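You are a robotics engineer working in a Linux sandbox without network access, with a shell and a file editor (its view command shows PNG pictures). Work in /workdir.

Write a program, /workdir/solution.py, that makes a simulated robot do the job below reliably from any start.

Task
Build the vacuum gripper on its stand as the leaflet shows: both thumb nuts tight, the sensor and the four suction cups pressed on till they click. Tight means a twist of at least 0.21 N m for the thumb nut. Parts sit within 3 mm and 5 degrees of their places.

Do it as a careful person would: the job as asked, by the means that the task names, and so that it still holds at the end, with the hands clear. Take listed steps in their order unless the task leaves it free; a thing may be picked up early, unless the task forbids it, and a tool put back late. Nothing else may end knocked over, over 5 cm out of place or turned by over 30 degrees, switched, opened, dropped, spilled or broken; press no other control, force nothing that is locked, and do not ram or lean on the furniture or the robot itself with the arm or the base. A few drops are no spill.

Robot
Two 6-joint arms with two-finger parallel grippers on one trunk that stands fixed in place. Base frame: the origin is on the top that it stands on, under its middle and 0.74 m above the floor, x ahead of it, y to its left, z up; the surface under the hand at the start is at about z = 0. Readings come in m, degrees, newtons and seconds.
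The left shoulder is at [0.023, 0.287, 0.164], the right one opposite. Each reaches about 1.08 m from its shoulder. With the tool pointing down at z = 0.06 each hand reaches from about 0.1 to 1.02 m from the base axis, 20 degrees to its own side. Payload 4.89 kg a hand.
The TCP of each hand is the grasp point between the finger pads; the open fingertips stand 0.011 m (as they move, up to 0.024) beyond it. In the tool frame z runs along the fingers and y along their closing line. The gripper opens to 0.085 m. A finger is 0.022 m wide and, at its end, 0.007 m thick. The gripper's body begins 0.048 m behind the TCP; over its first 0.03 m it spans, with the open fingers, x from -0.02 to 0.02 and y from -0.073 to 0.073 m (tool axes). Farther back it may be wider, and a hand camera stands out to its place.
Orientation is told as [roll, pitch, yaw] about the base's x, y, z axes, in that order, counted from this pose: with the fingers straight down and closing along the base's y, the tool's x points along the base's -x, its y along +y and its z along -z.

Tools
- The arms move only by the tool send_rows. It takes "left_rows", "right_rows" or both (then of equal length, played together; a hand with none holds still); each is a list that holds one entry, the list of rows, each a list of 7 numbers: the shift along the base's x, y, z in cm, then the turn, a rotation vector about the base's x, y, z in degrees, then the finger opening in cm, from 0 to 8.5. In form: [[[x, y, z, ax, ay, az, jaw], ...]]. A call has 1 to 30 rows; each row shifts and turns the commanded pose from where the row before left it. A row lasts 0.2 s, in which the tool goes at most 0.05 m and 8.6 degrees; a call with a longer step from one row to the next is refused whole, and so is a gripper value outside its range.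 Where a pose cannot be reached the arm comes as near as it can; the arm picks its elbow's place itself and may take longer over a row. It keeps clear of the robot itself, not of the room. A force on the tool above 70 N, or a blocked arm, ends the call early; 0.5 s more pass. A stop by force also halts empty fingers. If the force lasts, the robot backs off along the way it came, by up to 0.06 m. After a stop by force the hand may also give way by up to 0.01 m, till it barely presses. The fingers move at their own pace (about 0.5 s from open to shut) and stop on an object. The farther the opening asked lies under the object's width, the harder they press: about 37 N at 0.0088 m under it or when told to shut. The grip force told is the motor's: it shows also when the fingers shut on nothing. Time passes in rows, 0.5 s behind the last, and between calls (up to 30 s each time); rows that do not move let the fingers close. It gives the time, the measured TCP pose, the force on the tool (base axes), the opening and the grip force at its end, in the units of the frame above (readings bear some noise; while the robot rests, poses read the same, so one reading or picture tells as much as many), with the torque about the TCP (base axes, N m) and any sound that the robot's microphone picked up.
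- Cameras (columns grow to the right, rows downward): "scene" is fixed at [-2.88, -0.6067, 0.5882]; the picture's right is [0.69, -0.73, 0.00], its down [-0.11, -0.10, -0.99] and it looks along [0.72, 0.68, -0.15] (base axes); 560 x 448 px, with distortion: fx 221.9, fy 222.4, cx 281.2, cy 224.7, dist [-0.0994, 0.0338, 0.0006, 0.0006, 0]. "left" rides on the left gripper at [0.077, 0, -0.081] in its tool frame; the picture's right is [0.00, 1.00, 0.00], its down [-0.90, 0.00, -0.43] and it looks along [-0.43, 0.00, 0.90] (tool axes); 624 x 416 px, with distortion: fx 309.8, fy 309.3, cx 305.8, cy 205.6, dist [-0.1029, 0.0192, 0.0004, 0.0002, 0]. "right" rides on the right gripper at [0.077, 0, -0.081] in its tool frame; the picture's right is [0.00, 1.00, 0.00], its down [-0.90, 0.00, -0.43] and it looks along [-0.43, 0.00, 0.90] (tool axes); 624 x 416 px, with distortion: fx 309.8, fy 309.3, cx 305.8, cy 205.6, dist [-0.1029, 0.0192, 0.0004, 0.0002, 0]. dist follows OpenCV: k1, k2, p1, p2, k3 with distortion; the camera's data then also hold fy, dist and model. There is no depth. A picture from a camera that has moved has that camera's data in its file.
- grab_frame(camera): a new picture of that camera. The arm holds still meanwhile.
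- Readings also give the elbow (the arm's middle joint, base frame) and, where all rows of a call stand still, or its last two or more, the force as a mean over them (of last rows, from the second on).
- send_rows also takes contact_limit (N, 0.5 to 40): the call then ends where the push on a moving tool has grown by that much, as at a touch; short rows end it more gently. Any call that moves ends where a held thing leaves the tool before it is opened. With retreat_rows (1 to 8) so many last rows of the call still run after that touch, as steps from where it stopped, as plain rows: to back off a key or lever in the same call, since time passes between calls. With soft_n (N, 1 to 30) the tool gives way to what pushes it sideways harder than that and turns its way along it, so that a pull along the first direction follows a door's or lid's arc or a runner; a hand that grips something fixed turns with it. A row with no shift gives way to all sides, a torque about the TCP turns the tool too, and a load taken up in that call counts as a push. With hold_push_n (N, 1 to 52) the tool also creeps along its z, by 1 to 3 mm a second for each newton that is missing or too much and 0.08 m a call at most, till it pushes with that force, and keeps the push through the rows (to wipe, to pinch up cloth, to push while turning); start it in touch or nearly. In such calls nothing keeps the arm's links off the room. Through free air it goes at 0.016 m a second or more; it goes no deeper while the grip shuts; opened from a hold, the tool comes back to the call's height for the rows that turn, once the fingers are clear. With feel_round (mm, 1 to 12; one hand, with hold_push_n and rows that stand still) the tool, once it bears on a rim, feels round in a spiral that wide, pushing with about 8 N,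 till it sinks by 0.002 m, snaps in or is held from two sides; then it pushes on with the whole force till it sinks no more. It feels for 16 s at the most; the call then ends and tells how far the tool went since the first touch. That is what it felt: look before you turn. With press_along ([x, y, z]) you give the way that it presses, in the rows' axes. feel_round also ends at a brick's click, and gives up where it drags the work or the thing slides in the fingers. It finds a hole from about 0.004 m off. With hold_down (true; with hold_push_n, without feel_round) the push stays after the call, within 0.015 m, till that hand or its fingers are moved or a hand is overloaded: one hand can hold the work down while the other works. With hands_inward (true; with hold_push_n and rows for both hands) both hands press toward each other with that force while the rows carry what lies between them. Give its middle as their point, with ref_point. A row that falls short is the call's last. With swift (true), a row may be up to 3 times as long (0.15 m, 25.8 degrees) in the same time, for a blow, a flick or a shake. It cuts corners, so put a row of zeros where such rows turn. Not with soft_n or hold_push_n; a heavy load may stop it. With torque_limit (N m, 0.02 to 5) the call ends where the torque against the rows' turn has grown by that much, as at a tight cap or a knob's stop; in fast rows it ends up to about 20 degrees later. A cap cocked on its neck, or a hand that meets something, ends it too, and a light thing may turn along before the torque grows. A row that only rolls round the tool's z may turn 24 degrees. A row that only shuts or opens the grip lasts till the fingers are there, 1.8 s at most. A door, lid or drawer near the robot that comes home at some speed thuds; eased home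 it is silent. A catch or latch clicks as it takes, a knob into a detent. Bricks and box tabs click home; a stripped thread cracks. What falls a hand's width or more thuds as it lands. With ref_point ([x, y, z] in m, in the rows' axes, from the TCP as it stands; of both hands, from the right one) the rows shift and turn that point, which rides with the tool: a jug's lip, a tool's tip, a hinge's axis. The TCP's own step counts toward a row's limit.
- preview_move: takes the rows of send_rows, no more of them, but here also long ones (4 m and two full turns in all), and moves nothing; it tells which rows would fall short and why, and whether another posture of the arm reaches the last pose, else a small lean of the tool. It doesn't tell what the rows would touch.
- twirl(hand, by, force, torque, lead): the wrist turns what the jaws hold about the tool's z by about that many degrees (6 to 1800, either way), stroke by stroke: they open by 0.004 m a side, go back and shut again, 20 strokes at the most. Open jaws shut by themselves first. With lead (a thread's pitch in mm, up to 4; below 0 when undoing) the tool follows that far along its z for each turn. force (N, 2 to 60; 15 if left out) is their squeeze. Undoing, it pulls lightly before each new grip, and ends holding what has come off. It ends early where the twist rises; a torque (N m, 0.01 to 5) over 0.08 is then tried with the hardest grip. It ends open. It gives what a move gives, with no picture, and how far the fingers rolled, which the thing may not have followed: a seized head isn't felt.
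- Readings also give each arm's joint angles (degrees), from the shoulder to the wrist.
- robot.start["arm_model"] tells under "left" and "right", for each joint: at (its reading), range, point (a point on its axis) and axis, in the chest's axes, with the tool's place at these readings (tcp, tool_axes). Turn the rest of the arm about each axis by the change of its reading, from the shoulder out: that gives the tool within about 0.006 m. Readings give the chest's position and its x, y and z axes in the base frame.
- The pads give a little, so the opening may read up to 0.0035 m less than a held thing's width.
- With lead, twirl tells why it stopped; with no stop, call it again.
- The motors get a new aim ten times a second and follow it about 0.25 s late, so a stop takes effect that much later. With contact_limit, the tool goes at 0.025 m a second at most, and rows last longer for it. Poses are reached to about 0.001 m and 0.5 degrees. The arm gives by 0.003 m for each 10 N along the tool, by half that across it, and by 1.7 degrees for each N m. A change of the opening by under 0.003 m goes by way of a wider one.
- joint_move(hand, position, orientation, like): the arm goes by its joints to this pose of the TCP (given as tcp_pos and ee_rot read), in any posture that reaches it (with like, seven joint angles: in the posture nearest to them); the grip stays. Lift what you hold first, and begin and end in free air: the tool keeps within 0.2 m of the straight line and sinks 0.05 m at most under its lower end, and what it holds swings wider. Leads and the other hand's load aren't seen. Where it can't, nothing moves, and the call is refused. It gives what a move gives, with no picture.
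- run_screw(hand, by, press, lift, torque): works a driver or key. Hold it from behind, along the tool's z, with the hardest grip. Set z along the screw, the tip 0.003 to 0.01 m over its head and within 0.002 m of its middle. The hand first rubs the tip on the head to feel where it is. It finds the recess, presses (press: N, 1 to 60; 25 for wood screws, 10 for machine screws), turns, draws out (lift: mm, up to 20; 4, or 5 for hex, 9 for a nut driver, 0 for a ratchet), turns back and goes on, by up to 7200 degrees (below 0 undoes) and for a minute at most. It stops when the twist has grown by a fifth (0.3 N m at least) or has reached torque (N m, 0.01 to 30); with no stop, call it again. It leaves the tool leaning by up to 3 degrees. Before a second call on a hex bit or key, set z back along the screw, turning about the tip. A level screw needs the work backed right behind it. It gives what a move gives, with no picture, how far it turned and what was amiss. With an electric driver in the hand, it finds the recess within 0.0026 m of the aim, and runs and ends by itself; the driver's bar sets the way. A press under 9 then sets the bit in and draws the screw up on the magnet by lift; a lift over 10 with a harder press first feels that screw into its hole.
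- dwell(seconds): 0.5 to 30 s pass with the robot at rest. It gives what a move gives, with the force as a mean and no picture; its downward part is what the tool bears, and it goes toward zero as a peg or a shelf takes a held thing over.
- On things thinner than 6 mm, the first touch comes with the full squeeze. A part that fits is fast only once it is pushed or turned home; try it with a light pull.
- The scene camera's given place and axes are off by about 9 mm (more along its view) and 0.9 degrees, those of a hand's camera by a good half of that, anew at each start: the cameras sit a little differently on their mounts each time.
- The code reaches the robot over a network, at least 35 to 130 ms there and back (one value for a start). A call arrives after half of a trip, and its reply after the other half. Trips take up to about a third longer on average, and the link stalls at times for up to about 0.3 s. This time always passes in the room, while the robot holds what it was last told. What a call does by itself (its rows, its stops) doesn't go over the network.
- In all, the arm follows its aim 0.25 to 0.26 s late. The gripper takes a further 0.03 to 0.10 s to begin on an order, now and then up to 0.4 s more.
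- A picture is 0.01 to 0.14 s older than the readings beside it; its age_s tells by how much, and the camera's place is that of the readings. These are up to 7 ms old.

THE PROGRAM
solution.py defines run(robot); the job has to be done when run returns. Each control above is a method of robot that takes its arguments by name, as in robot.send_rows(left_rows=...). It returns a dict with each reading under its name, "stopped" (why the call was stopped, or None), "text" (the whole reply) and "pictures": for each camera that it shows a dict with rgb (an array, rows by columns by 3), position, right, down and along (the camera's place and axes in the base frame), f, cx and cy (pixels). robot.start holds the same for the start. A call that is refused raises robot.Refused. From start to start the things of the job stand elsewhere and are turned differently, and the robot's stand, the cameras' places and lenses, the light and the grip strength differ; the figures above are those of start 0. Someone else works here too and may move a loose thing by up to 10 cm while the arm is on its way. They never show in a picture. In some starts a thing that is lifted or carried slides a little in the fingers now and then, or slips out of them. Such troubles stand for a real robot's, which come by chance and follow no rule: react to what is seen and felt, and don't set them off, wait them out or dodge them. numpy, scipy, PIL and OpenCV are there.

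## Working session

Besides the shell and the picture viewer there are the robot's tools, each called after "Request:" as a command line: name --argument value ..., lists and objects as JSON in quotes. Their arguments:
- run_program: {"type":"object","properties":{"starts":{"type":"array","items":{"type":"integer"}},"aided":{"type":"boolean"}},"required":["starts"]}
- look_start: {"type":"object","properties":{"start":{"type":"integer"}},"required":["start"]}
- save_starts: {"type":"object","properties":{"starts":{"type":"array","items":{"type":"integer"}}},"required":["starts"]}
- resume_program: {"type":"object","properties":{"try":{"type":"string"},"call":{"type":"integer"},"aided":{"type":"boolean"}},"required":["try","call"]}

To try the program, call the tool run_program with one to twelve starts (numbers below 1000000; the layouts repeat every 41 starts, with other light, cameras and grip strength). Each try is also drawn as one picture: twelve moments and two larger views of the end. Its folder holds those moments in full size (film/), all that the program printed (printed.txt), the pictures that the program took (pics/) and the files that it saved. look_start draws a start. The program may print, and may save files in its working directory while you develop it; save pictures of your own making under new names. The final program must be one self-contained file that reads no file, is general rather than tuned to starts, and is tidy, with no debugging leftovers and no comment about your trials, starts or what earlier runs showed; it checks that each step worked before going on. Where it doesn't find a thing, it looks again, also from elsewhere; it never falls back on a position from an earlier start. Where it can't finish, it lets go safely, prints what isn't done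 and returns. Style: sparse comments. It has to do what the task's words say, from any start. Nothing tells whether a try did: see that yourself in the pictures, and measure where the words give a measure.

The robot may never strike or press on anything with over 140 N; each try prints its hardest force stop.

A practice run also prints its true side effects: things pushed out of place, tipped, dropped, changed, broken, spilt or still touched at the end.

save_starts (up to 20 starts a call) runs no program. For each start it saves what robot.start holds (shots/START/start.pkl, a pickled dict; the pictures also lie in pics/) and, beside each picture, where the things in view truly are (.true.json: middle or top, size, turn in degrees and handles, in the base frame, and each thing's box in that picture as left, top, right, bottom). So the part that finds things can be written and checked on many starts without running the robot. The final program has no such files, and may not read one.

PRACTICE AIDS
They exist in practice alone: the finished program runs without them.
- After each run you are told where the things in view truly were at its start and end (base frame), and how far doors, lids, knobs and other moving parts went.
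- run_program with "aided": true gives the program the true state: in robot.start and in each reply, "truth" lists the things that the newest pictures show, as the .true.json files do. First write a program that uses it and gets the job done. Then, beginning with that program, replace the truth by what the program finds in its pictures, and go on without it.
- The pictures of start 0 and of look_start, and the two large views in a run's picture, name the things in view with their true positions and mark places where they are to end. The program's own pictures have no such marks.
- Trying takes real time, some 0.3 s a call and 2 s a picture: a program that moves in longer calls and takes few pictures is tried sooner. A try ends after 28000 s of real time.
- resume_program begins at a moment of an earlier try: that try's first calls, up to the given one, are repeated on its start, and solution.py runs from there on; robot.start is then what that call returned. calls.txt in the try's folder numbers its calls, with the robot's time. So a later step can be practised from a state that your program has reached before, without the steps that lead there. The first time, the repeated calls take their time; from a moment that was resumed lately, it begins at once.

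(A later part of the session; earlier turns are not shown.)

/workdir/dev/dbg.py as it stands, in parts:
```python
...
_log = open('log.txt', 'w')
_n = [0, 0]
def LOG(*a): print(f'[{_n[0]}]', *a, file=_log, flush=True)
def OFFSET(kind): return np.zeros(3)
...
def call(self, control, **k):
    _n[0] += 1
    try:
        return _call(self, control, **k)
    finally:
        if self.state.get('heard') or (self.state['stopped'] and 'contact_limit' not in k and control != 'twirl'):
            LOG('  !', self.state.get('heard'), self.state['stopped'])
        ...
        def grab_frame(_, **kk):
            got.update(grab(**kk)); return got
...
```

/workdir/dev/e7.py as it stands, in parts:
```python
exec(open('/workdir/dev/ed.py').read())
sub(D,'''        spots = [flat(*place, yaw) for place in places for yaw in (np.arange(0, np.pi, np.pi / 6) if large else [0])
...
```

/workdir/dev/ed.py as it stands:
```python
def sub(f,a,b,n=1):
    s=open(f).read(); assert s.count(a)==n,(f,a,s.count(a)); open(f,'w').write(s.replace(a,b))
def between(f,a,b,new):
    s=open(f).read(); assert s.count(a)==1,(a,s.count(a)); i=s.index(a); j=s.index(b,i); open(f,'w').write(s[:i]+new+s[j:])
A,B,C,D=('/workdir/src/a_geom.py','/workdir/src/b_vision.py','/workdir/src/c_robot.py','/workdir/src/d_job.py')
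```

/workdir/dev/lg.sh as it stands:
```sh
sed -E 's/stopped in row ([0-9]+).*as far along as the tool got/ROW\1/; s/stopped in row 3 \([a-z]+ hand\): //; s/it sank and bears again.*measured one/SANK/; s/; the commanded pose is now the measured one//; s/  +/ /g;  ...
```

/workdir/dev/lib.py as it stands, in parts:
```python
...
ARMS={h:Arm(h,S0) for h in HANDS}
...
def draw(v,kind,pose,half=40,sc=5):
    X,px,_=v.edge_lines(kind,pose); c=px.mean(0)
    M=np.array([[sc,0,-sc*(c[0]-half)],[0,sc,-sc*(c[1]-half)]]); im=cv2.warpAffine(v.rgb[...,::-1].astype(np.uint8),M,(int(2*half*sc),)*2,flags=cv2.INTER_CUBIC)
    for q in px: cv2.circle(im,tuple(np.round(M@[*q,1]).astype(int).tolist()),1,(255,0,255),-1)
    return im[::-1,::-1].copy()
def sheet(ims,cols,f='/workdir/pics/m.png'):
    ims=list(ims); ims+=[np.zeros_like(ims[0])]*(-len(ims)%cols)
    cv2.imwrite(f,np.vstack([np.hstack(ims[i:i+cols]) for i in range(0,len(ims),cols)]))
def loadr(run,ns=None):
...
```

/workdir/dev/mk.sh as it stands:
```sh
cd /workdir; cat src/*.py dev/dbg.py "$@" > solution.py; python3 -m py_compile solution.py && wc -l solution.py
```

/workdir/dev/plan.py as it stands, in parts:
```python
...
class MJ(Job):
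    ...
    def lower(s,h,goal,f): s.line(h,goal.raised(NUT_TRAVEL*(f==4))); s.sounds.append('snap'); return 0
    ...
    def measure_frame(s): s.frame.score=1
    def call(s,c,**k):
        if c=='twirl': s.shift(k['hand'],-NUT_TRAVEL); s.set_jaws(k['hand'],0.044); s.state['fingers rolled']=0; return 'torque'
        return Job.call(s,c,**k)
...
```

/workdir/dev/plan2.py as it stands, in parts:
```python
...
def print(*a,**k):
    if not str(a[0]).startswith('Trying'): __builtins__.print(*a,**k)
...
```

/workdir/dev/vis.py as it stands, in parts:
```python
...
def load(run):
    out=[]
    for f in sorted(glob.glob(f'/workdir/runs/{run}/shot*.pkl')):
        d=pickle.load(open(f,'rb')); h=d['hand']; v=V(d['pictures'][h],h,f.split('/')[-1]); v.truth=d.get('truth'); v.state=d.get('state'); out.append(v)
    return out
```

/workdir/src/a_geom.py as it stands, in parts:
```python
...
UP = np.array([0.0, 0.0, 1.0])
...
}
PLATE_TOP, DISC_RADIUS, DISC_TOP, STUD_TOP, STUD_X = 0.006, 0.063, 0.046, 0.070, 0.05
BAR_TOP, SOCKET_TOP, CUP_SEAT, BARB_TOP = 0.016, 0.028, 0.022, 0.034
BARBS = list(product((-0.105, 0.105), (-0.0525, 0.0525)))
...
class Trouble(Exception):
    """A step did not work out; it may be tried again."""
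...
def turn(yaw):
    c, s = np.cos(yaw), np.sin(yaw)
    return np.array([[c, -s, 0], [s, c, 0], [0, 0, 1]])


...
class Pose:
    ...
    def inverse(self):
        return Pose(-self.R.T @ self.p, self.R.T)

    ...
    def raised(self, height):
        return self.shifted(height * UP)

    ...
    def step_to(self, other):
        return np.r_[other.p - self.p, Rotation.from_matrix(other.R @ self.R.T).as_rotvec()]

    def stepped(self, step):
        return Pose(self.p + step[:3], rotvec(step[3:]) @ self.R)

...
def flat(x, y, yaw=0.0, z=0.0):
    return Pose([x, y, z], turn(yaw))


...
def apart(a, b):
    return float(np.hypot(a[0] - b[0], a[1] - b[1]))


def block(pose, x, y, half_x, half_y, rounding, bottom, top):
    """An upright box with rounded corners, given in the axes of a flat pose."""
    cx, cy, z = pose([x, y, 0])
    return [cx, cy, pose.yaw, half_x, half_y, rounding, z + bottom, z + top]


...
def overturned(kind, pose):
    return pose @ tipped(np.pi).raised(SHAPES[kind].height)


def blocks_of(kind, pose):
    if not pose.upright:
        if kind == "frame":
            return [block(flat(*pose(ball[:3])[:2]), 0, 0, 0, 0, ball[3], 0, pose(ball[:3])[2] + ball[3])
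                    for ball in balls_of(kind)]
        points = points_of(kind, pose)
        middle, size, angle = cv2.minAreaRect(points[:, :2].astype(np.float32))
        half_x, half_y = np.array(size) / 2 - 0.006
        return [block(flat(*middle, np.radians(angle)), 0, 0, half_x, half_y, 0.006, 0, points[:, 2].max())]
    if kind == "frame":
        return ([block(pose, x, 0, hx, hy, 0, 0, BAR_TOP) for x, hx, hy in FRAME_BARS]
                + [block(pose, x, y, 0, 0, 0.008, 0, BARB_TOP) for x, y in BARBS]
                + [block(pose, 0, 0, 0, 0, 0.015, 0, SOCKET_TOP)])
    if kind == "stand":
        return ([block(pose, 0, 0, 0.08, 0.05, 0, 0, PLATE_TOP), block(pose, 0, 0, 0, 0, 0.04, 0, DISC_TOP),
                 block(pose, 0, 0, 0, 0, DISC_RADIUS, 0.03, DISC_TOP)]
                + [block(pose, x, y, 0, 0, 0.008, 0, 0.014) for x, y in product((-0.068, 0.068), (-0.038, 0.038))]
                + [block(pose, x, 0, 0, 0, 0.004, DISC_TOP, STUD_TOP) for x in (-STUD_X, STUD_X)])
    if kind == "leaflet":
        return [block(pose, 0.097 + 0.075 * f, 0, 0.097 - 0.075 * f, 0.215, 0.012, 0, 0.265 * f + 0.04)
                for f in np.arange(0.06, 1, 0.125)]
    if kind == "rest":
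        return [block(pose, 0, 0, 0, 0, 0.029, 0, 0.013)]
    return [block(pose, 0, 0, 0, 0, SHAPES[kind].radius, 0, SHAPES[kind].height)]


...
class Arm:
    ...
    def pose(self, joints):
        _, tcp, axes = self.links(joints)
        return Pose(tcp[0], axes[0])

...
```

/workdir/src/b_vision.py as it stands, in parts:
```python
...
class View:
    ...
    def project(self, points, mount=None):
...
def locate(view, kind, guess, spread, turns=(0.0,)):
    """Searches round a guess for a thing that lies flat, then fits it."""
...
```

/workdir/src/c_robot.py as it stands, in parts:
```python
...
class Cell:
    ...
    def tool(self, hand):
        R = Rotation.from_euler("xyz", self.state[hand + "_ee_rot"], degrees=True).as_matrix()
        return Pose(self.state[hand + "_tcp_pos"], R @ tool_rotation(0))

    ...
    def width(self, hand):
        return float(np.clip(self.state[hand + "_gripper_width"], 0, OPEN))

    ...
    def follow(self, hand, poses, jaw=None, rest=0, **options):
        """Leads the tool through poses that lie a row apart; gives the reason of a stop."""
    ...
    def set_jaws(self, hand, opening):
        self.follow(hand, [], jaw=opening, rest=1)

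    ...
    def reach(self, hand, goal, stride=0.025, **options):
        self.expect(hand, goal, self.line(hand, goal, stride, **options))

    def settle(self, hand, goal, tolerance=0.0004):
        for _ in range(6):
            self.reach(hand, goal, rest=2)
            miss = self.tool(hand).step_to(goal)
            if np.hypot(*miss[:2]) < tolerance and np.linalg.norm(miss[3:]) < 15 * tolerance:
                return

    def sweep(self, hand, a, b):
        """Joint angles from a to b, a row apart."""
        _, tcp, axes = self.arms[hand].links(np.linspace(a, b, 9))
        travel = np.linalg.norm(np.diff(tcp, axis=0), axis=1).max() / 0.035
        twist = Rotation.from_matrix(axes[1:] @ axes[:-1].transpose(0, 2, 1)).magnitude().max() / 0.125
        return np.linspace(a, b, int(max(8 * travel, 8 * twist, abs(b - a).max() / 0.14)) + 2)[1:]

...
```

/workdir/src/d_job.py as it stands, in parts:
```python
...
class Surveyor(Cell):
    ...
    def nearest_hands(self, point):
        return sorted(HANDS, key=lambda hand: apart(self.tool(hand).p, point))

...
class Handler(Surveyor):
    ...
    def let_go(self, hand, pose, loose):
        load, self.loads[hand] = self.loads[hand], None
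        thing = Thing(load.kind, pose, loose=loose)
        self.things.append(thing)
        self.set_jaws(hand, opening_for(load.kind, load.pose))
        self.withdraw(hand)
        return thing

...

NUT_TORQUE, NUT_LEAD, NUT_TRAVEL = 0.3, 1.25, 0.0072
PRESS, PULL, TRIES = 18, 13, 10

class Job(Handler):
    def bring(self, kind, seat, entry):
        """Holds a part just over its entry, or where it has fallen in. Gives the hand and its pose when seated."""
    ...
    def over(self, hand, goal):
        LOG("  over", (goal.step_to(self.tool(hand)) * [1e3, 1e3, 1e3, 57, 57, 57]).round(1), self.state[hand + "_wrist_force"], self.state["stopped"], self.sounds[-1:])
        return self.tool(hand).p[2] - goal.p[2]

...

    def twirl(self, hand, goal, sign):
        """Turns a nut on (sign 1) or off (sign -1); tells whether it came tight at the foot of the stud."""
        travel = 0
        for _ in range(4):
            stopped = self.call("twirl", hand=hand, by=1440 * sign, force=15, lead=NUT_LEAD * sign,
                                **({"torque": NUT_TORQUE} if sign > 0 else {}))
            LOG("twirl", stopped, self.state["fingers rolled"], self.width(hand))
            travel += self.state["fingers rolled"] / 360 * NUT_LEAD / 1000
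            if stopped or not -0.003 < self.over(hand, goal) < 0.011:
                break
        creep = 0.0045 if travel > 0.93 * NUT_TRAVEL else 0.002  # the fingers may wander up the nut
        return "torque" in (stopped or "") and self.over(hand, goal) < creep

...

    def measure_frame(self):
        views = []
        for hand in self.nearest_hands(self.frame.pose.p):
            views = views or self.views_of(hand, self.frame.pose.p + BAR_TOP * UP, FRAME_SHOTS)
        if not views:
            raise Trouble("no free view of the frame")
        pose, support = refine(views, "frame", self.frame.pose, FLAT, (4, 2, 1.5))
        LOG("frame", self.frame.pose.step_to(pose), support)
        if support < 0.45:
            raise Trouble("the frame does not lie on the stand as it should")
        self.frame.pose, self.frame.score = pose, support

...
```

View /workdir/runs/045_start60/film.png

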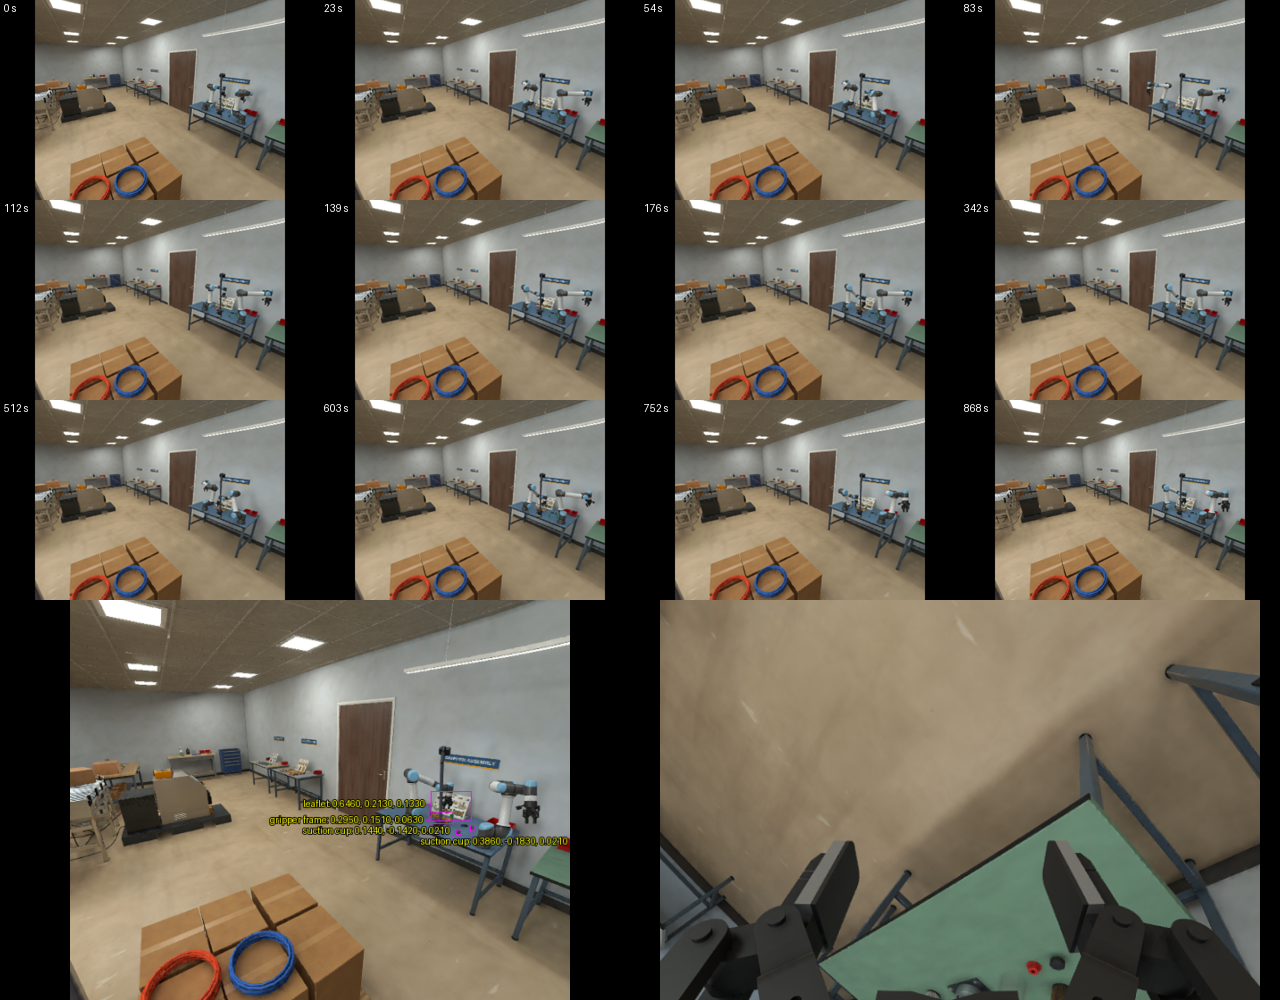

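```bash
cd /workdir; cat > dev/x_tight.py <<'E'

_sn = Job.screw_nut
def screw_nut(self, x):
    _sn(self, x)
    nut = self.things[-1]
    hand = self.nearest_hands(nut.pose.p)[0]
    def yaw():
        T = self.robot.grab_frame(camera=hand)['truth']
        return [(t['centre'][2], t['yaw']) for t in T if 'nut' in t['name'] and apart(t['centre'], nut.pose.p) < 0.01]
    top = self.tool(hand)
    goal = Pose(nut.pose.p + 0.029 * UP, top.R)
    LOG('TT before', yaw())
    for limit in (0.22, 0.3, 0.45, 0.6):
        self.settle(hand, goal.raised(0.03)); self.reach(hand, goal, 0.004, contact_limit=6)
        self.set_jaws(hand, 0); self.follow(hand, [], rest=3)
        m0 = self.state[hand + '_moment'][2]
        t = self.tool(hand)
        st = self.follow(hand, [t.stepped(np.array([0, 0, 0, 0, 0, -np.radians(2.0 * (i + 1))])) for i in range(20)], torque_limit=limit)
        a, m1 = np.degrees(t.step_to(self.tool(hand))[5]), self.state[hand + '_moment'][2]
        self.set_jaws(hand, 0.05); self.reach(hand, goal.raised(0.08), rest=1)
        LOG('TT', limit, 'm0', m0, 'm1', m1, 'hand', round(a, 1), (st or '')[:90], yaw())
    self.reach(hand, top)
Job.screw_nut = screw_nut
_steps = Job.steps
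Job.steps = lambda self: _steps(self)[:4]
E
sh dev/mk.sh dev/x_tight.py
```

```text
1929 solution.py
```

Request:
run_program --starts '[60,56,54,57]' --aided true

```text
start 60: the program ran to its end; ended at 2158 s after 781 calls; force stops 0; side effects: none; picture: runs/046_start60/film.png
truly, at the start (base frame, m): gripper frame middle [0.405, 0.376, 0.017], turned 98.0 degrees; thumb nut middle [0.371, -0.015, 0.01], turned -62.0 degrees; suction cup middle [0.386, -0.183, 0.021], turned 23.0 degrees; suction cup middle [0.144, -0.142, 0.021], turned 11.0 degrees; suction cup middle [0.409, 0.125, 0.021], turned 135.0 degrees; leaflet middle [0.646, 0.213, 0.133], turned -87.0 degrees; sensor rest middle [0.4, -0.11, 0.007], turned -90.0 degrees; parts bin middle [0.675, -0.31, 0.038], turned -92.0 degrees; parts bin middle [0.675, -0.45, 0.038], turned -87.0 degrees
truly, at the end (base frame, m): gripper frame middle [0.295, 0.15, 0.063], turned -90.0 degrees; suction cup middle [0.386, -0.183, 0.021], turned 23.0 degrees; suction cup middle [0.215, -0.276, 0.021], turned 159.0 degrees; suction cup middle [0.144, -0.142, 0.021], turned 11.0 degrees
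Trying again: the nut did not come tight on the frame.
Trying again: no loose nut is in sight.
CRASH FileNotFoundError(2, 'No such file or directory')

start 56: the program ran to its end; ended at 672 s after 250 calls; force stops 0; side effects: none; picture: runs/046_start56/film.png
truly, at the start (base frame, m): gripper frame middle [0.332, 0.356, 0.017], turned -139.0 degrees; thumb nut middle [0.322, -0.067, 0.01], turned -91.0 degrees; thumb nut middle [0.292, -0.213, 0.01], turned -157.0 degrees; carton sensor middle [0.393, 0.085, 0.019], turned -92.0 degrees; suction cup middle [0.224, -0.322, 0.021], turned 50.0 degrees; suction cup middle [0.418, -0.295, 0.021], turned -135.0 degrees; suction cup middle [0.399, -0.056, 0.021], turned -87.0 degrees; suction cup middle [0.247, -0.053, 0.021], turned -136.0 degrees; leaflet middle [0.621, 0.044, 0.133], turned -80.0 degrees; sensor rest middle [0.4, -0.16, 0.007], turned -90.0 degrees; parts bin middle [0.675, -0.36, 0.038], turned -92.0 degrees; parts bin middle [0.675, -0.5, 0.038], turned -87.0 degrees
truly, at the end (base frame, m): gripper frame middle [0.295, 0.1, 0.063], turned 90.0 degrees; thumb nut middle [0.295, 0.15, 0.071], turned -104.0 degrees; thumb nut middle [0.295, 0.05, 0.071], turned -108.0 degrees; carton sensor middle [0.393, 0.085, 0.019], turned -92.0 degrees; suction cup middle [0.224, -0.322, 0.021], turned 50.0 degrees; suction cup middle [0.418, -0.295, 0.021], turned -135.0 degrees; suction cup middle [0.399, -0.056, 0.021], turned -87.0 degrees; suction cup middle [0.193, -0.085, 0.021], turned -136.0 degrees; leaflet middle [0.621, 0.044, 0.133], turned -80.0 degrees; sensor rest middle [0.4, -0.16, 0.007], turned -90.0 degrees
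The vacuum gripper is built.

start 54: the program ran to its end; ended at 674 s after 245 calls; force stops 0; side effects: none; picture: runs/046_start54/film.png
truly, at the start (base frame, m): gripper frame middle [0.338, 0.562, 0.017], turned 127.0 degrees; thumb nut middle [0.131, -0.039, 0.01], turned -136.0 degrees; thumb nut middle [0.08, -0.097, 0.01], turned 180.0 degrees; carton sensor middle [0.192, 0.244, 0.019], turned 64.0 degrees; suction cup middle [0.086, -0.243, 0.021], turned -101.0 degrees; suction cup middle [0.073, 0.164, 0.021], turned -54.0 degrees; suction cup middle [0.343, -0.167, 0.021], turned 72.0 degrees; suction cup middle [0.177, -0.164, 0.021], turned 114.0 degrees; leaflet middle [0.612, 0.276, 0.133], turned -80.0 degrees; sensor rest middle [0.4, -0.06, 0.007], turned -90.0 degrees; parts bin middle [0.675, -0.26, 0.038], turned -92.0 degrees; parts bin middle [0.675, -0.4, 0.038], turned -87.0 degrees
truly, at the end (base frame, m): gripper frame middle [0.296, 0.2, 0.063], turned -90.0 degrees; thumb nut middle [0.295, 0.25, 0.071], turned 169.0 degrees; thumb nut middle [0.295, 0.15, 0.071], turned 179.0 degrees; carton sensor middle [0.192, 0.244, 0.019], turned 64.0 degrees; suction cup middle [0.086, -0.243, 0.021], turned -101.0 degrees; suction cup middle [0.073, 0.164, 0.021], turned -54.0 degrees; suction cup middle [0.343, -0.167, 0.021], turned 72.0 degrees; suction cup middle [0.177, -0.164, 0.021], turned 114.0 degrees; leaflet middle [0.612, 0.276, 0.133], turned -80.0 degrees; sensor rest middle [0.4, -0.06, 0.007], turned -90.0 degrees
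The vacuum gripper is built.

start 57: the program ran to its end; ended at 692 s after 243 calls; force stops 0; side effects: none; picture: runs/046_start57/film.png
truly, at the start (base frame, m): gripper frame middle [0.136, 0.174, 0.017], turned 2.0 degrees; thumb nut middle [0.235, -0.283, 0.01], turned 123.0 degrees; thumb nut middle [0.429, -0.197, 0.01], turned -52.0 degrees; carton sensor middle [0.488, -0.286, 0.019], turned 126.0 degrees; suction cup middle [0.267, -0.468, 0.021], turned 14.0 degrees; suction cup middle [0.232, -0.588, 0.021], turned -61.0 degrees; suction cup middle [0.388, -0.468, 0.021], turned -180.0 degrees; leaflet middle [0.608, 0.006, 0.133], turned -100.0 degrees
truly, at the end (base frame, m): gripper frame middle [0.295, -0.1, 0.063], turned 90.0 degrees; thumb nut middle [0.295, -0.05, 0.071], turned 63.0 degrees; thumb nut middle [0.295, -0.15, 0.071], turned -15.0 degrees; carton sensor middle [0.488, -0.286, 0.019], turned 126.0 degrees; suction cup middle [0.166, -0.134, 0.021], turned 167.0 degrees; leaflet middle [0.608, 0.006, 0.133], turned -100.0 degrees; sensor rest middle [0.4, -0.36, 0.007], turned -90.0 degrees
The vacuum gripper is built.
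```

```bash
cd /workdir; for s in 54 56 57; do grep TT runs/046_start$s/log.txt | sed -E 's/stopped in row ([0-9]+) \([a-z]+ hand\)://' | cut -c1-170; done; echo; W=220 sh dev/lg.sh runs/046_start60/log.txt | head -70; tail -12 runs/046_start60/log.txt | cut -c1-200; df -h /workdir | tail -1
```

```text
[109] TT before [(0.071, -178.0)]
[119] TT 0.22 m0 -0.03 m1 -0.24 hand -0.5  the torque grew by the amount asked; the commanded pose is  [(0.071, -178.0)]
[131] TT 0.3 m0 -0.04 m1 -0.1 hand -1.0  the torque grew by the amount asked; the commanded pose is  [(0.071, -178.0)]
[143] TT 0.45 m0 0.0 m1 -0.08 hand -3.6  the torque grew by the amount asked; the commanded pose is  [(0.071, -179.0)]
[155] TT 0.6 m0 -0.07 m1 0.24 hand -39.5  [(0.071, 179.0)]
[184] TT before [(0.071, 171.0)]
[194] TT 0.22 m0 0.07 m1 0.01 hand -0.4  the torque grew by the amount asked; the commanded pose is  [(0.071, 171.0)]
[206] TT 0.3 m0 0.18 m1 -0.02 hand -0.9  the torque grew by the amount asked; the commanded pose is  [(0.071, 170.0)]
[216] TT 0.45 m0 0.02 m1 -0.02 hand -0.7  the torque grew by the amount asked; the commanded pose is  [(0.071, 170.0)]
[228] TT 0.6 m0 0.09 m1 0.27 hand -39.5  [(0.071, 169.0)]
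[128] TT before [(0.071, -106.0)]
[138] TT 0.22 m0 -0.1 m1 -0.24 hand -0.8  the torque grew by the amount asked; the commanded pose is  [(0.071, -106.0)]
[150] TT 0.3 m0 -0.05 m1 -0.25 hand -1.1  the torque grew by the amount asked; the commanded pose is  [(0.071, -106.0)]
[157] TT 0.45 m0 -0.08 m1 0.05 hand -4.6  the torque grew by the amount asked; the commanded pose is  [(0.071, -108.0)]
[169] TT 0.6 m0 -0.21 m1 -0.16 hand -5.3  the torque grew by the amount asked; the commanded pose is  [(0.071, -108.0)]
[197] TT before [(0.071, -98.0)]
[207] TT 0.22 m0 0.08 m1 -0.32 hand -0.9  the torque grew by the amount asked; the commanded pose is  [(0.071, -98.0)]
[216] TT 0.3 m0 -0.1 m1 -0.17 hand -2.4  the torque grew by the amount asked; the commanded pose is  [(0.071, -100.0)]
[225] TT 0.45 m0 -0.02 m1 -0.19 hand -3.0  the torque grew by the amount asked; the commanded pose is  [(0.071, -100.0)]
[233] TT 0.6 m0 -0.17 m1 -0.23 hand -8.3  the torque grew by the amount asked; the commanded pose is  [(0.071, -104.0)]
[112] TT before [(0.071, -14.0)]
[120] TT 0.22 m0 -0.06 m1 -0.19 hand -0.9  the torque grew by the amount asked; the commanded pose is  [(0.071, -14.0)]
[131] TT 0.3 m0 0.0 m1 -0.17 hand -1.7  the torque grew by the amount asked; the commanded pose is  [(0.071, -14.0)]
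[143] TT 0.45 m0 0.0 m1 0.0 hand -2.5  the torque grew by the amount asked; the commanded pose is  [(0.071, -14.0)]
[155] TT 0.6 m0 -0.04 m1 0.3 hand -39.2  [(0.071, -15.0)]
[182] TT before [(0.071, 65.0)]
[194] TT 0.22 m0 -0.04 m1 -0.13 hand -0.7  the torque grew by the amount asked; the commanded pose is n [(0.071, 65.0)]
[206] TT 0.3 m0 -0.01 m1 -0.06 hand -1.2  the torque grew by the amount asked; the commanded pose is n [(0.071, 65.0)]
[218] TT 0.45 m0 0.12 m1 0.25 hand -39.7  [(0.071, 64.0)]
[226] TT 0.6 m0 0.12 m1 0.31 hand -39.4  [(0.071, 63.0)]

[0] STEP finding the stand and the parts 0.0 []
[62] STEP the frame 112.6 [('f', 40, 37), ('c', 41, 12), ('n', 37, -2), ('c', 14, -14), ('c', 21, -28), ('n', 23, -14), ('c', 39, -18), ('s', 34, -9)]
[70] picked frame left 0.0342 0.034 0
[76] grip frame 0.0 0.71
[84] over [-0.4 -0.7 -0. 0.1 0. 0.3] [-0.6, -1.1, -5.4] ROW3 ['']
[86] STEP thumb nut 1 158.7 [('c', 41, 12), ('n', 37, -2), ('c', 14, -14), ('c', 21, -28), ('n', 23, -14), ('c', 39, -18), ('s', 34, -9)]
[94] picked nut left 0.0291 0.029 0
[100] grip nut 0.0 0.85
[107] over [-0.2 -0.5 7.7 0.2 -0.3 0.1] [0.6, -0.2, 0.3] ROW6 ['']
[108] over [-0.2 -0.1 7.5 -0.8 -0.2 -0.4] [-0.5, -0.6, 0.9] SANK ['']
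[109] twirl None 990.0 0.044
[109] over [0.1 0. 4.9 0.5 -1.4 -89.5] [-0.5, 0.9, -0.7] None ['']
[110] twirl None 1080.0 0.044
[110] over [0.2 0. 2.4 0.5 -0.5 -89.9] [0.2, 0.1, 1.0] None ['']
[111] twirl the twist at the wrist rose to the torque asked for 228.0 0.044
[111] over [-0.9 -2.2 1. 0.2 0.8 153.8] [-0.6, -0.4, 0.0] the twist at the wrist rose to the torque asked for ['']
[113] TT before [(0.071, -130.0)]
[121] ! None stopped in row 2 (left hand): the torque grew by the amount asked
[123] TT 0.22 m0 0.05 m1 -0.1 hand -0.5 stopped in row 2 (left hand): the torque grew by the amount asked; the commanded pose is n [(0.071, -130.0)]
[128] ! None stopped in row 2 (left hand): the torque grew by the amount asked
[130] TT 0.3 m0 -0.02 m1 -0.01 hand -0.5 stopped in row 2 (left hand): the torque grew by the amount asked; the commanded pose is n [(0.071, -130.0)]
[142] TT 0.45 m0 0.03 m1 0.22 hand -39.5 [(0.071, -131.0)]
[150] TT 0.6 m0 -0.01 m1 0.22 hand -39.6 [(0.071, -131.0)]
[151] STEP thumb nut 2 447.9 [('c', 41, 12), ('c', 14, -14), ('c', 21, -28), ('n', 23, -14), ('c', 39, -18), ('s', 34, -9)]
[160] picked nut right 0.0293 0.029 0
[166] grip nut 0.0 0.68
[173] over [-0.2 0.1 7.6 0.2 -0. -0.2] [0.8, 0.4, -0.3] ROW6 ['']
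[174] over [-0.2 -0.2 7.4 0.9 -0. -0.7] [0.3, 1.4, -0.5] SANK ['']
[175] twirl None 1000.0 0.0445
[175] over [0.7 -0.3 4.2 0.4 1.3 -99.5] [0.4, 0.6, -0.2] None ['']
[176] twirl None 980.0 0.0445
[176] over [-0.2 -0.4 1.1 -1.3 -1.5 178.5] [0.0, -0.5, -0.3] None ['']
[177] twirl the wrist has no room to roll 0.0 0.0288
[178] twirl the wrist has no room to roll 0.0 0.0288
[179] TROUBLE the nut did not come tight on the frame
[197] examine nut [0.2949 0.2003 0.0745] 4 [0.2529 0.1903 0.0208] 90 44 44 -0.19 False
[197] flat [0.295 0.2004 0.0785] 180 0.54
[197] truth [([0.295, 0.2, 0.072], 0, 74.0), ([0.295, 0.1, 0.071], 0, -131.0)]
[202] examine nut [0.1375 0.4703 0.018 ] 1 [0.1215 0.4543 0.0148] 90 -163 -163 0.0 False
[202] flat [0.0937 0.5145 0.0095] 0 0.08
[202] truth []
[211] examine nut [0.5123 0.196 0.018 ] 3 [0.5603 0.2157 0.0148] 90 -41 -41 -0.2 False
[211] flat [0.5421 0.1935 0.0095] 180 0.15
[211] truth []
[220] examine nut [0.2589 0.2346 0.018 ] 3 [0.2969 0.2023 0.0768] 90 -116 -116 -0.1 False
[220] flat [0.2955 0.2 0.0785] 180 0.48
[220] truth [([0.295, 0.2, 0.072], 0, 74.0), ([0.295, 0.1, 0.071], 0, -131.0)]
[233] examine nut [0.628 0.7935 0.018 ] 4 [0.623 0.8675 0.0148] 90 67 67 0.66 False
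[233] flat [0.6741 0.8529 0.0095] 180 0.13
[233] truth []
[246] examine nut [0.359 0.2264 0.018 ] 4 [0.338 0.1964 0.0148] 90 135 135 -0.2 False
[246] flat [0.3016 0.2007 0.0785] 0 0.29
[246] truth [([0.295, 0.2, 0.072], 0, 74.0), ([0.295, 0.1, 0.071], 0, -131.0)]
[258] examine nut [0.279 0.704 0.018] 4 [0.2816 0.7027 0.0148] 90 -129 -129 -0.6 False
[258] flat [0.219 0.716 0.0095] 0 0.0
[258] truth []
[269] examine nut [-0.0359 -0.1518 0.018 ] 3 [-0.0929 -0.1692 0.0148] 90 0 0 0.76 False
[269] flat [-0.0777 -0.133 0.0095] 180 0.1
[269] truth []
[283] examine nut [0.2258 0.2089 0.018 ] 4 [0.2548 0.1869 0.0148] 90 62 62 -0.21 False
[283] flat [0.284 0.2032 0.0715] 180 0.27
[283] truth [([0.295, 0.2, 0.072], 0, 74.0), ([0.295, 0.1, 0.071], 0, -131.0)]
[292] examine nut [0.3816 0.1926 0.018 ] 3 [0.3423 0.1823 0.0208] 90 38 38 -0.17 False
[292] flat [0.3423 0.209 0.0155] 180 0.29
[292] truth [([0.295, 0.2, 0.072], 0, 74.0), ([0.295, 0.1, 0.071], 0, -131.0)]
[301] examine nut [0.229 0.1258 0.018 ] 3 [0.2617 0.1468 0.0148] 90 15 15 -0.2 False
[301] flat [0.2842 0.1845 0.0715] 180 0.34
[301] truth [([0.295, 0.2, 0.072], 0, 74.0), ([0.295, 0.1, 0.071], 0, -131.0)]
[310] examine nut [-0.0012 0.3552 0.018 ] 2 [0.0148 0.3672 0.0148] 90 128 128 0.0 False
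[310] flat [-0.0627 0.3999 0.0095] 0 0.08
    hand = self.fetch(kind, seat)
  File "solution.py", line 1586, in fetch
    self.search(kind)
    ~~~~~~~~~~~^^^^^^
  File "solution.py", line 1314, in search
    views, pose = self.examine(kind, (queue or on_stand).pop(0), former)
                  ~~~~~~~~~~~~^^^^^^^^^^^^^^^^^^^^^^^^^^^^^^^^^^^^^^^^^^
  File "solution.py", line 1887, in examine
    T = pickle.load(open(f'v{_n[0]:03d}.pkl', 'rb'))['truth'] or [] if r[0] else []
                    ~~~~^^^^^^^^^^^^^^^^^^^^^^^^^^^
FileNotFoundError: [Errno 2] No such file or directory: 'v776.pkl'

/dev/vda        252G  4.0G   78G   5% /
```

```bash
cd /workdir; ls runs/046_start60/cp* | head; sed -n 174,186p runs/046_start60/calls.txt | tr '\n' ';'; cat > dev/t34.py <<'E'
exec(open('/workdir/dev/lib.py').read())
vs=loadr('046_start60',range(180,221)); ims=[]
print(np.degrees(ARMS['right'].limits))
for v in vs:
    P=flat(0.295,0.2,0,0.0628)
    px=v.project(P.p[None]).ravel()
    if not(40<px[0]<580 and 40<px[1]<380): continue
    pose,s=locate(v,'nut',P,0.014); s2=locate(v,'nut',overturned('nut',pose),0.006)[1]
    print(v.n,v.hand,v.state['right_joint angles'],pose.p,round(s,2),round(s2,2))
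    ims.append(draw(v,'nut',pose,30,4))
sheet(ims,4)
E
python3 dev/t34.py; grep -n "def find_flat_nut" -A22 src/b_vision.py
```

```text
runs/046_start60/cp000.pkl
runs/046_start60/cp062.pkl
runs/046_start60/cp086.pkl
runs/046_start60/cp151.pkl
runs/046_start60/cp179.pkl
runs/046_start60/cp637.pkl
174 476.7 s send_rows;175 477.9 s send_rows;176 479.1 s send_rows;177 480.4 s send_rows;178 482.2 s send_rows;179 487.4 s send_rows;180 548.6 s twirl;181 608.1 s twirl;182 610.2 s twirl;183 612.3 s twirl;184 613.1 s send_rows;185 614.2 s send_rows;186 615.2 s send_rows;[[-166.  166.]
 [ -91.  108.]
 [   6.  160.]
 [ -62.  269.]
 [-166.  166.]
 [-171.  171.]]
188 right [65.0, 23.6, 0.0, 80.0, 105.1, 101.7, 82.6] [0.2952 0.1999 0.0628] 0.86 0.41
191 right [56.7, 42.2, 0.0, 46.8, 70.3, 88.3, 4.6] [0.295  0.2004 0.0628] 1.0 0.82
194 right [41.8, 58.7, 0.0, 21.8, 41.3, 65.6, 26.4] [0.2957 0.2004 0.0628] 1.0 0.55
197 right [50.2, 17.1, 0.0, 89.6, 110.6, 78.6, -71.4] [0.2947 0.2002 0.0628] 0.97 0.53
214 left [-55.0, -12.0, 0.0, 97.1, 85.0, 90.0, -0.1] [0.2955 0.1999 0.0628] 0.99 0.49
217 left [-55.0, -12.0, 0.0, 97.1, 85.0, 90.0, -0.1] [0.2955 0.1999 0.0628] 1.0 0.54
220 left [-55.0, -12.0, 0.0, 97.1, 85.0, 90.0, -0.1] [0.2952 0.2003 0.0628] 0.83 0.35
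313:def find_flat_nut(views, near, levels, known):
314-    """The flat nut that the edges bear out best, and its support. Its metal mirrors whatever is round it."""
315-    fits = []
316-    for level in levels:
317-        upright, shifts = flat(*near[:2], z=level), square(0.06, 0.0015)
318-        free = block_distance(middle_of("nut", upright) + shifts, known) > 0.006
319-        for pose in (upright, overturned("nut", upright)):
320-            scores = free * sum(view.edge_scores("nut", pose, shifts) for view in views)
321-            fits.append(refine(views, "nut", pose.shifted(shifts[scores.argmax()]), ROUND))
322-    return max(fits, key=itemgetter(1))
323-
324-
325-def find_fallen(views, evidence, kind, near, levels):
326-    """A part's pose, whatever way up it lies on one of the levels. The frame may lie askew on other things."""
327-    shape = SHAPES[kind]
328-    spots = square(0.06, 0.003) + [*near[:2], 0]
329-    sizes = [int(1.6 * shape.radius * view.focal[0] / np.linalg.norm(near - view.camera().p)) | 1 for view in views]
330-    blurred = [cv2.blur(np.maximum(image, 0), (size, size)) for image, size in zip(evidence, sizes)]
331-    steps = np.array([0.01, 0.01, 0, 0, 0, 0.2] if kind == "frame" else [0.004, 0.004, 0, 0, 0, 0.3])
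332-    fits = []
333-    for level in levels:
334-        points = spots + (level + shape.height / 2) * UP
335-        votes = sum(map_coordinates(image, view.project(points).T[::-1], order=1)
```

View /workdir/pics/m.png

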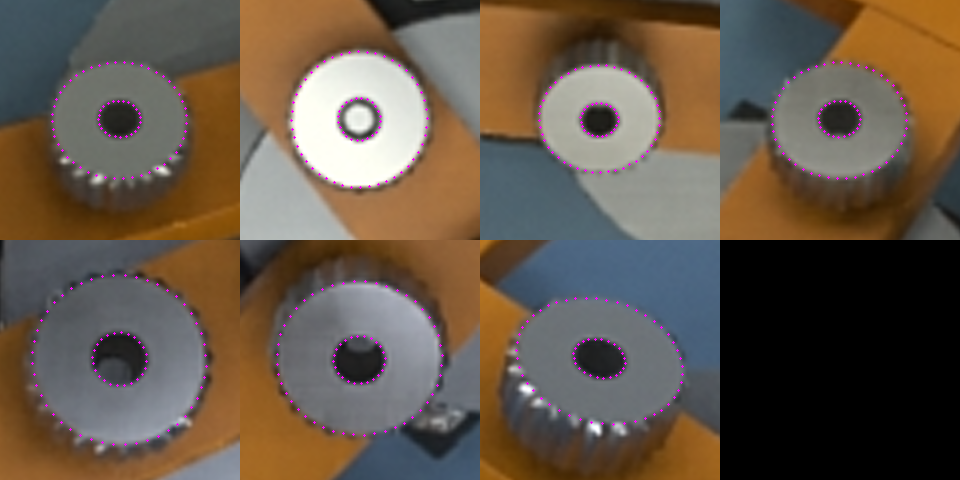

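```bash
cd /workdir; python3 - <<'E'
exec(open('dev/ed.py').read())
between(D,'    def twirl(self, hand, goal, sign):','    def measure_frame(self):','''    def twirl(self, hand, goal, roll, sign):
        """Turns a nut on (sign 1) or off (sign -1); gives the reason of the stop and the way along the thread.

        Between the calls the open fingers go back to the wrist angle roll, from which there is room to turn."""
        arm, travel = self.arms[hand], 0.0
        for _ in range(5):
            stopped = self.call("twirl", hand=hand, by=1440 * sign, force=15, lead=NUT_LEAD * sign,
                                **({"torque": NUT_TORQUE} if sign > 0 else {})) or ""
            LOG("twirl", stopped, self.state["fingers rolled"], self.width(hand), self.state[hand + "_joint angles"][-1])
            if "come off" in stopped:
                break
            travel += self.state.get("fingers rolled", 0) / 360 * NUT_LEAD / 1000
            self.set_jaws(hand, NUT_OPENING)
            joints = self.joints(hand)
            base = self.tool(hand) @ arm.pose(joints).inverse()
            self.follow(hand, [base @ arm.pose(q) for q in self.sweep(hand, joints, np.r_[joints[:5], roll])])
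            if "torque" in stopped or travel > 1.2 * NUT_TRAVEL or not -0.003 < self.over(hand, goal) < 0.011:
                break
        self.set_jaws(hand, 0)
        return stopped, travel

    def tighten(self, hand, roll):
        """Runs a nut down from the stud's tip and gives it a firm last turn; tells whether it is down and tight."""
        goal = self.tool(hand).raised(-NUT_TRAVEL)
        stopped, travel = self.twirl(hand, goal, roll, 1)
        creep = 0.0045 if travel > 0.93 * NUT_TRAVEL else 0.002  # the fingers may wander up the nut
        if self.over(hand, goal) > creep:
            return False
        poses = [self.tool(hand) @ flat(0, 0, angle) for angle in np.radians(np.arange(2, 32, 2))]
        stopped += self.follow(hand, poses, torque_limit=LAST_TORQUE) or ""
        LOG("last turn", self.state["stopped"], self.state[hand + "_moment"])
        return "torque" in stopped

    def screw_nut(self, x):
        seat = (self.stand.pose @ flat(x, 0)).raised(DISC_TOP + BAR_TOP)
        hand, goal = self.bring("nut", seat, STUD_TOP - DISC_TOP - BAR_TOP)
        roll = self.joints(hand)[5]
        self.lower(hand, goal, 4)
        if not (0.004 < self.feel(hand, goal, 10) < 0.012 and self.tighten(hand, roll)):
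            self.twirl(hand, goal, roll, -1)
            raise Trouble("the nut did not come tight on the frame")
        self.let_go(hand, seat, loose=False)

''')
sub(D,'NUT_TORQUE, NUT_LEAD, NUT_TRAVEL = 0.3, 1.25, 0.0072\n','NUT_TORQUE, LAST_TORQUE = 0.3, 0.4\nNUT_LEAD, NUT_TRAVEL, NUT_OPENING = 1.25, 0.0072, 0.046\n')
sub(B,'''    fits = []
    for level in levels:
        upright, shifts''','''    fits, known = [], [b for b in known if max(b[3:6]) > STUD_RADIUS]
    for level in levels:
        upright, shifts''')
sub(A,'''PLATE_TOP, DISC_RADIUS, DISC_TOP, STUD_TOP, STUD_X = 0.006, 0.063, 0.046, 0.070, 0.05
''','''PLATE_TOP, DISC_RADIUS, DISC_TOP = 0.006, 0.063, 0.046
STUD_RADIUS, STUD_TOP, STUD_X = 0.004, 0.070, 0.05
''')
sub(A,'[block(pose, x, 0, 0, 0, 0.004, DISC_TOP, STUD_TOP)','[block(pose, x, 0, 0, 0, STUD_RADIUS, DISC_TOP, STUD_TOP)')
sub('dev/dbg.py',"    T = pickle.load(open(f'v{_n[0]:03d}.pkl', 'rb'))['truth'] or [] if r[0] else []","    T = _last[0] or [] if r[0] else []")
sub('dev/dbg.py',"    _n[0] += 1\n    pic =","    _n[0] += 1; _last[0] = got.get('truth')\n    pic =")
sub('dev/dbg.py',"_n = [0, 0]\n","_n = [0, 0]; _last = [None]\n")
E
grep -n "0\.004" src/b_vision.py | head; cat > dev/x_nut.py <<'E'

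# test hooks: on some starts provoke the no-room stop, a stuck nut, and an undo of a free nut
_init, _c, _tw, _feel = Job.__init__, Job.call, Job.twirl, Job.feel
MODE = {}
def init(self, robot):
    _init(self, robot)
    MODE['n'] = 0
Job.__init__ = init
def mode(self): return round(self.stand.pose.p[1] * 100)
def callx(self, control, **k):
    if control == 'twirl':
        MODE['n'] += 1
        hand = k['hand']
        if MODE['n'] == 2 and mode(self) in (15, 20):
            j = self.joints(hand); arm = self.arms[hand]; base = self.tool(hand) @ arm.pose(j).inverse()
            self.follow(hand, [base @ arm.pose(q) for q in self.sweep(hand, j, np.r_[j[:5], np.radians(174.5 if mode(self) == 15 else -174.5)])])
            LOG('PROVOKE', self.state[hand + '_joint angles'])
        if MODE['n'] == (3 if mode(self) == 10 else 2) and mode(self) in (10, -10):
            self.set_jaws(hand, 0); LOG('STUCK TEST'); raise Trouble('test')
    return _c(self, control, **k)
Job.call = callx
def feel(self, hand, goal, force):
    r = _feel(self, hand, goal, force)
    if force == 10 and mode(self) == 20 and 'free' not in MODE and MODE['n'] > 0:
        MODE['free'] = 1; LOG('FREE UNDO TEST'); return 0.02
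    return r
Job.feel = feel
_steps = Job.steps
Job.steps = lambda self: _steps(self)[:4]
E
sh dev/mk.sh dev/x_nut.py; timeout 100 python3 dev/plan.py 30
```

```text
3:CELL, BEHIND = 0.004, -1e3
164:        steps = np.arange(0.004, length - 0.003, spacing)[:, None]
172:        lines = [circle(0, 0, 0.007, 0.0135, 40), circle(0, 0, 0, 0.009, 16), circle(0, 0, 0, 0.0042, 24)]
174:        lines = [circle(0, 0, 0.019, 0.0135, 48), circle(0, 0, 0.019, 0.0042, 24)]
178:        lines = [circle(0, 0, 0.0415, 0.0228, 60), circle(0, 0, 0.035, 0.004, 24)]
182:        lines += [circle(x, 0, BAR_TOP, 0.0046, 16) for x in (-STUD_X, STUD_X)]
189:        for points, tangents in prism(plate, PLATE_TOP, eye, 0.004):
331:    steps = np.array([0.01, 0.01, 0, 0, 0, 0.2] if kind == "frame" else [0.004, 0.004, 0, 0, 0, 0.3])
402:            inner, near, far = (circle(*point, r, 48)[0] for r in (0.7 * radius, radius + 0.004, radius + 0.02))
1952 solution.py
30 ok picks 11 tight 2 rows 1154 cpu 20 ['right 5 views']
```

Request:
run_program --starts '[60,56,54,57]' --aided true

```text
start 60: the program ran to its end; ended at 633 s after 176 calls; force stops 0; side effects: none; picture: runs/047_start60/film.png
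truly, at the start (base frame, m): gripper frame middle [0.405, 0.376, 0.017], turned 98.0 degrees; thumb nut middle [0.371, -0.015, 0.01], turned -62.0 degrees; suction cup middle [0.386, -0.183, 0.021], turned 23.0 degrees; suction cup middle [0.144, -0.142, 0.021], turned 11.0 degrees; suction cup middle [0.409, 0.125, 0.021], turned 135.0 degrees; leaflet middle [0.646, 0.213, 0.133], turned -87.0 degrees; sensor rest middle [0.4, -0.11, 0.007], turned -90.0 degrees; parts bin middle [0.675, -0.31, 0.038], turned -92.0 degrees; parts bin middle [0.675, -0.45, 0.038], turned -87.0 degrees
truly, at the end (base frame, m): gripper frame middle [0.295, 0.151, 0.063], turned 90.0 degrees; thumb nut middle [0.295, 0.2, 0.071], turned -127.0 degrees; thumb nut middle [0.295, 0.1, 0.071], turned -131.0 degrees; carton sensor middle [0.342, -0.088, 0.019], turned 120.0 degrees; suction cup middle [0.144, -0.142, 0.021], turned 11.0 degrees; suction cup middle [0.409, 0.125, 0.021], turned 135.0 degrees; leaflet middle [0.646, 0.213, 0.133], turned -87.0 degrees
Trying again: the frame does not lie as it did.
The vacuum gripper is built.

start 56: the program ran to its end; ended at 1112 s after 294 calls; force stops 0; side effects: none; picture: runs/047_start56/film.png
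truly, at the start (base frame, m): gripper frame middle [0.332, 0.356, 0.017], turned -139.0 degrees; thumb nut middle [0.322, -0.067, 0.01], turned -91.0 degrees; thumb nut middle [0.292, -0.213, 0.01], turned -157.0 degrees; carton sensor middle [0.393, 0.085, 0.019], turned -92.0 degrees; suction cup middle [0.224, -0.322, 0.021], turned 50.0 degrees; suction cup middle [0.418, -0.295, 0.021], turned -135.0 degrees; suction cup middle [0.399, -0.056, 0.021], turned -87.0 degrees; suction cup middle [0.247, -0.053, 0.021], turned -136.0 degrees; leaflet middle [0.621, 0.044, 0.133], turned -80.0 degrees; sensor rest middle [0.4, -0.16, 0.007], turned -90.0 degrees; parts bin middle [0.675, -0.36, 0.038], turned -92.0 degrees; parts bin middle [0.675, -0.5, 0.038], turned -87.0 degrees
truly, at the end (base frame, m): gripper frame middle [0.296, 0.099, 0.063], turned 90.0 degrees; thumb nut middle [0.295, 0.05, 0.071], turned -97.0 degrees; thumb nut middle [0.295, 0.15, 0.071], turned -70.0 degrees; carton sensor middle [0.393, 0.085, 0.019], turned -92.0 degrees; suction cup middle [0.224, -0.322, 0.021], turned 50.0 degrees; suction cup middle [0.418, -0.295, 0.021], turned -135.0 degrees; suction cup middle [0.399, -0.056, 0.021], turned -87.0 degrees; suction cup middle [0.193, -0.086, 0.021], turned -136.0 degrees; leaflet middle [0.621, 0.044, 0.133], turned -80.0 degrees; sensor rest middle [0.4, -0.16, 0.007], turned -90.0 degrees
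Trying again: test.
Trying again: the nut did not come tight on the frame.
Trying again: the fingers did not close on the nut.
The vacuum gripper is built.

start 54: the program ran to its end; ended at 761 s after 238 calls; force stops 0; side effects: none; picture: runs/047_start54/film.png
truly, at the start (base frame, m): gripper frame middle [0.338, 0.562, 0.017], turned 127.0 degrees; thumb nut middle [0.131, -0.039, 0.01], turned -136.0 degrees; thumb nut middle [0.08, -0.097, 0.01], turned 180.0 degrees; carton sensor middle [0.192, 0.244, 0.019], turned 64.0 degrees; suction cup middle [0.086, -0.243, 0.021], turned -101.0 degrees; suction cup middle [0.073, 0.164, 0.021], turned -54.0 degrees; suction cup middle [0.343, -0.167, 0.021], turned 72.0 degrees; suction cup middle [0.177, -0.164, 0.021], turned 114.0 degrees; leaflet middle [0.612, 0.276, 0.133], turned -80.0 degrees; sensor rest middle [0.4, -0.06, 0.007], turned -90.0 degrees; parts bin middle [0.675, -0.26, 0.038], turned -92.0 degrees; parts bin middle [0.675, -0.4, 0.038], turned -87.0 degrees
truly, at the end (base frame, m): gripper frame middle [0.295, 0.2, 0.063], turned -90.0 degrees; thumb nut middle [0.295, 0.25, 0.071], turned -76.0 degrees; thumb nut middle [0.295, 0.15, 0.071], turned -174.0 degrees; carton sensor middle [0.192, 0.244, 0.019], turned 64.0 degrees; suction cup middle [0.086, -0.243, 0.021], turned -101.0 degrees; suction cup middle [0.073, 0.164, 0.021], turned -54.0 degrees; suction cup middle [0.343, -0.167, 0.021], turned 72.0 degrees; suction cup middle [0.177, -0.164, 0.021], turned 114.0 degrees; leaflet middle [0.612, 0.276, 0.133], turned -80.0 degrees; sensor rest middle [0.4, -0.06, 0.007], turned -90.0 degrees
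Trying again: the nut did not come tight on the frame.
Trying again: the nut does not lie as it did.
Trying again: the nut does not lie as it did.
The vacuum gripper is built.

start 57: the program ran to its end; ended at 1413 s after 652 calls; force stops 3, the hardest at 80 N; side effects: none; picture: runs/047_start57/film.png
truly, at the start (base frame, m): gripper frame middle [0.136, 0.174, 0.017], turned 2.0 degrees; thumb nut middle [0.235, -0.283, 0.01], turned 123.0 degrees; thumb nut middle [0.429, -0.197, 0.01], turned -52.0 degrees; carton sensor middle [0.488, -0.286, 0.019], turned 126.0 degrees; suction cup middle [0.267, -0.468, 0.021], turned 14.0 degrees; suction cup middle [0.232, -0.588, 0.021], turned -61.0 degrees; suction cup middle [0.388, -0.468, 0.021], turned -180.0 degrees; leaflet middle [0.608, 0.006, 0.133], turned -100.0 degrees
truly, at the end (base frame, m): gripper frame middle [0.296, -0.099, 0.063], turned 90.0 degrees; thumb nut middle [0.266, 0.039, 0.01], turned -35.0 degrees; suction cup middle [0.232, -0.588, 0.021], turned -61.0 degrees; suction cup middle [0.388, -0.468, 0.021], turned -180.0 degrees; leaflet middle [0.608, 0.006, 0.133], turned -100.0 degrees; parts bin middle [0.675, -0.7, 0.038], turned -87.0 degrees
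Trying again: test.
Trying again: the nut did not come tight on the frame.
Trying again: the nut slipped out of the fingers.
Trying again: the left hand was stopped (stopped in row 2 (left hand): the force on the tool passed its limit at 80 N (the readings are from after the stop); the commanded pose is now the measured one).
Trying again: the right hand was stopped (stopped in row 3 (right hand): the force on the tool passed its limit at 70 N (the readings are from after the stop); the commanded pose is now the measured one).
Trying again: the right hand was stopped (stopped in row 2 (right hand): the force on the tool passed its limit at 76 N (the readings are from after the stop); the commanded pose is now the measured one).
Trying again: the nut slipped out of the fingers.
Trying again: the nut did not come tight on the frame.
Trying again: the nut slipped out of the fingers.
Stopped: the nut slipped out of the fingers. Not done: thumb nut 1, thumb nut 2.
```

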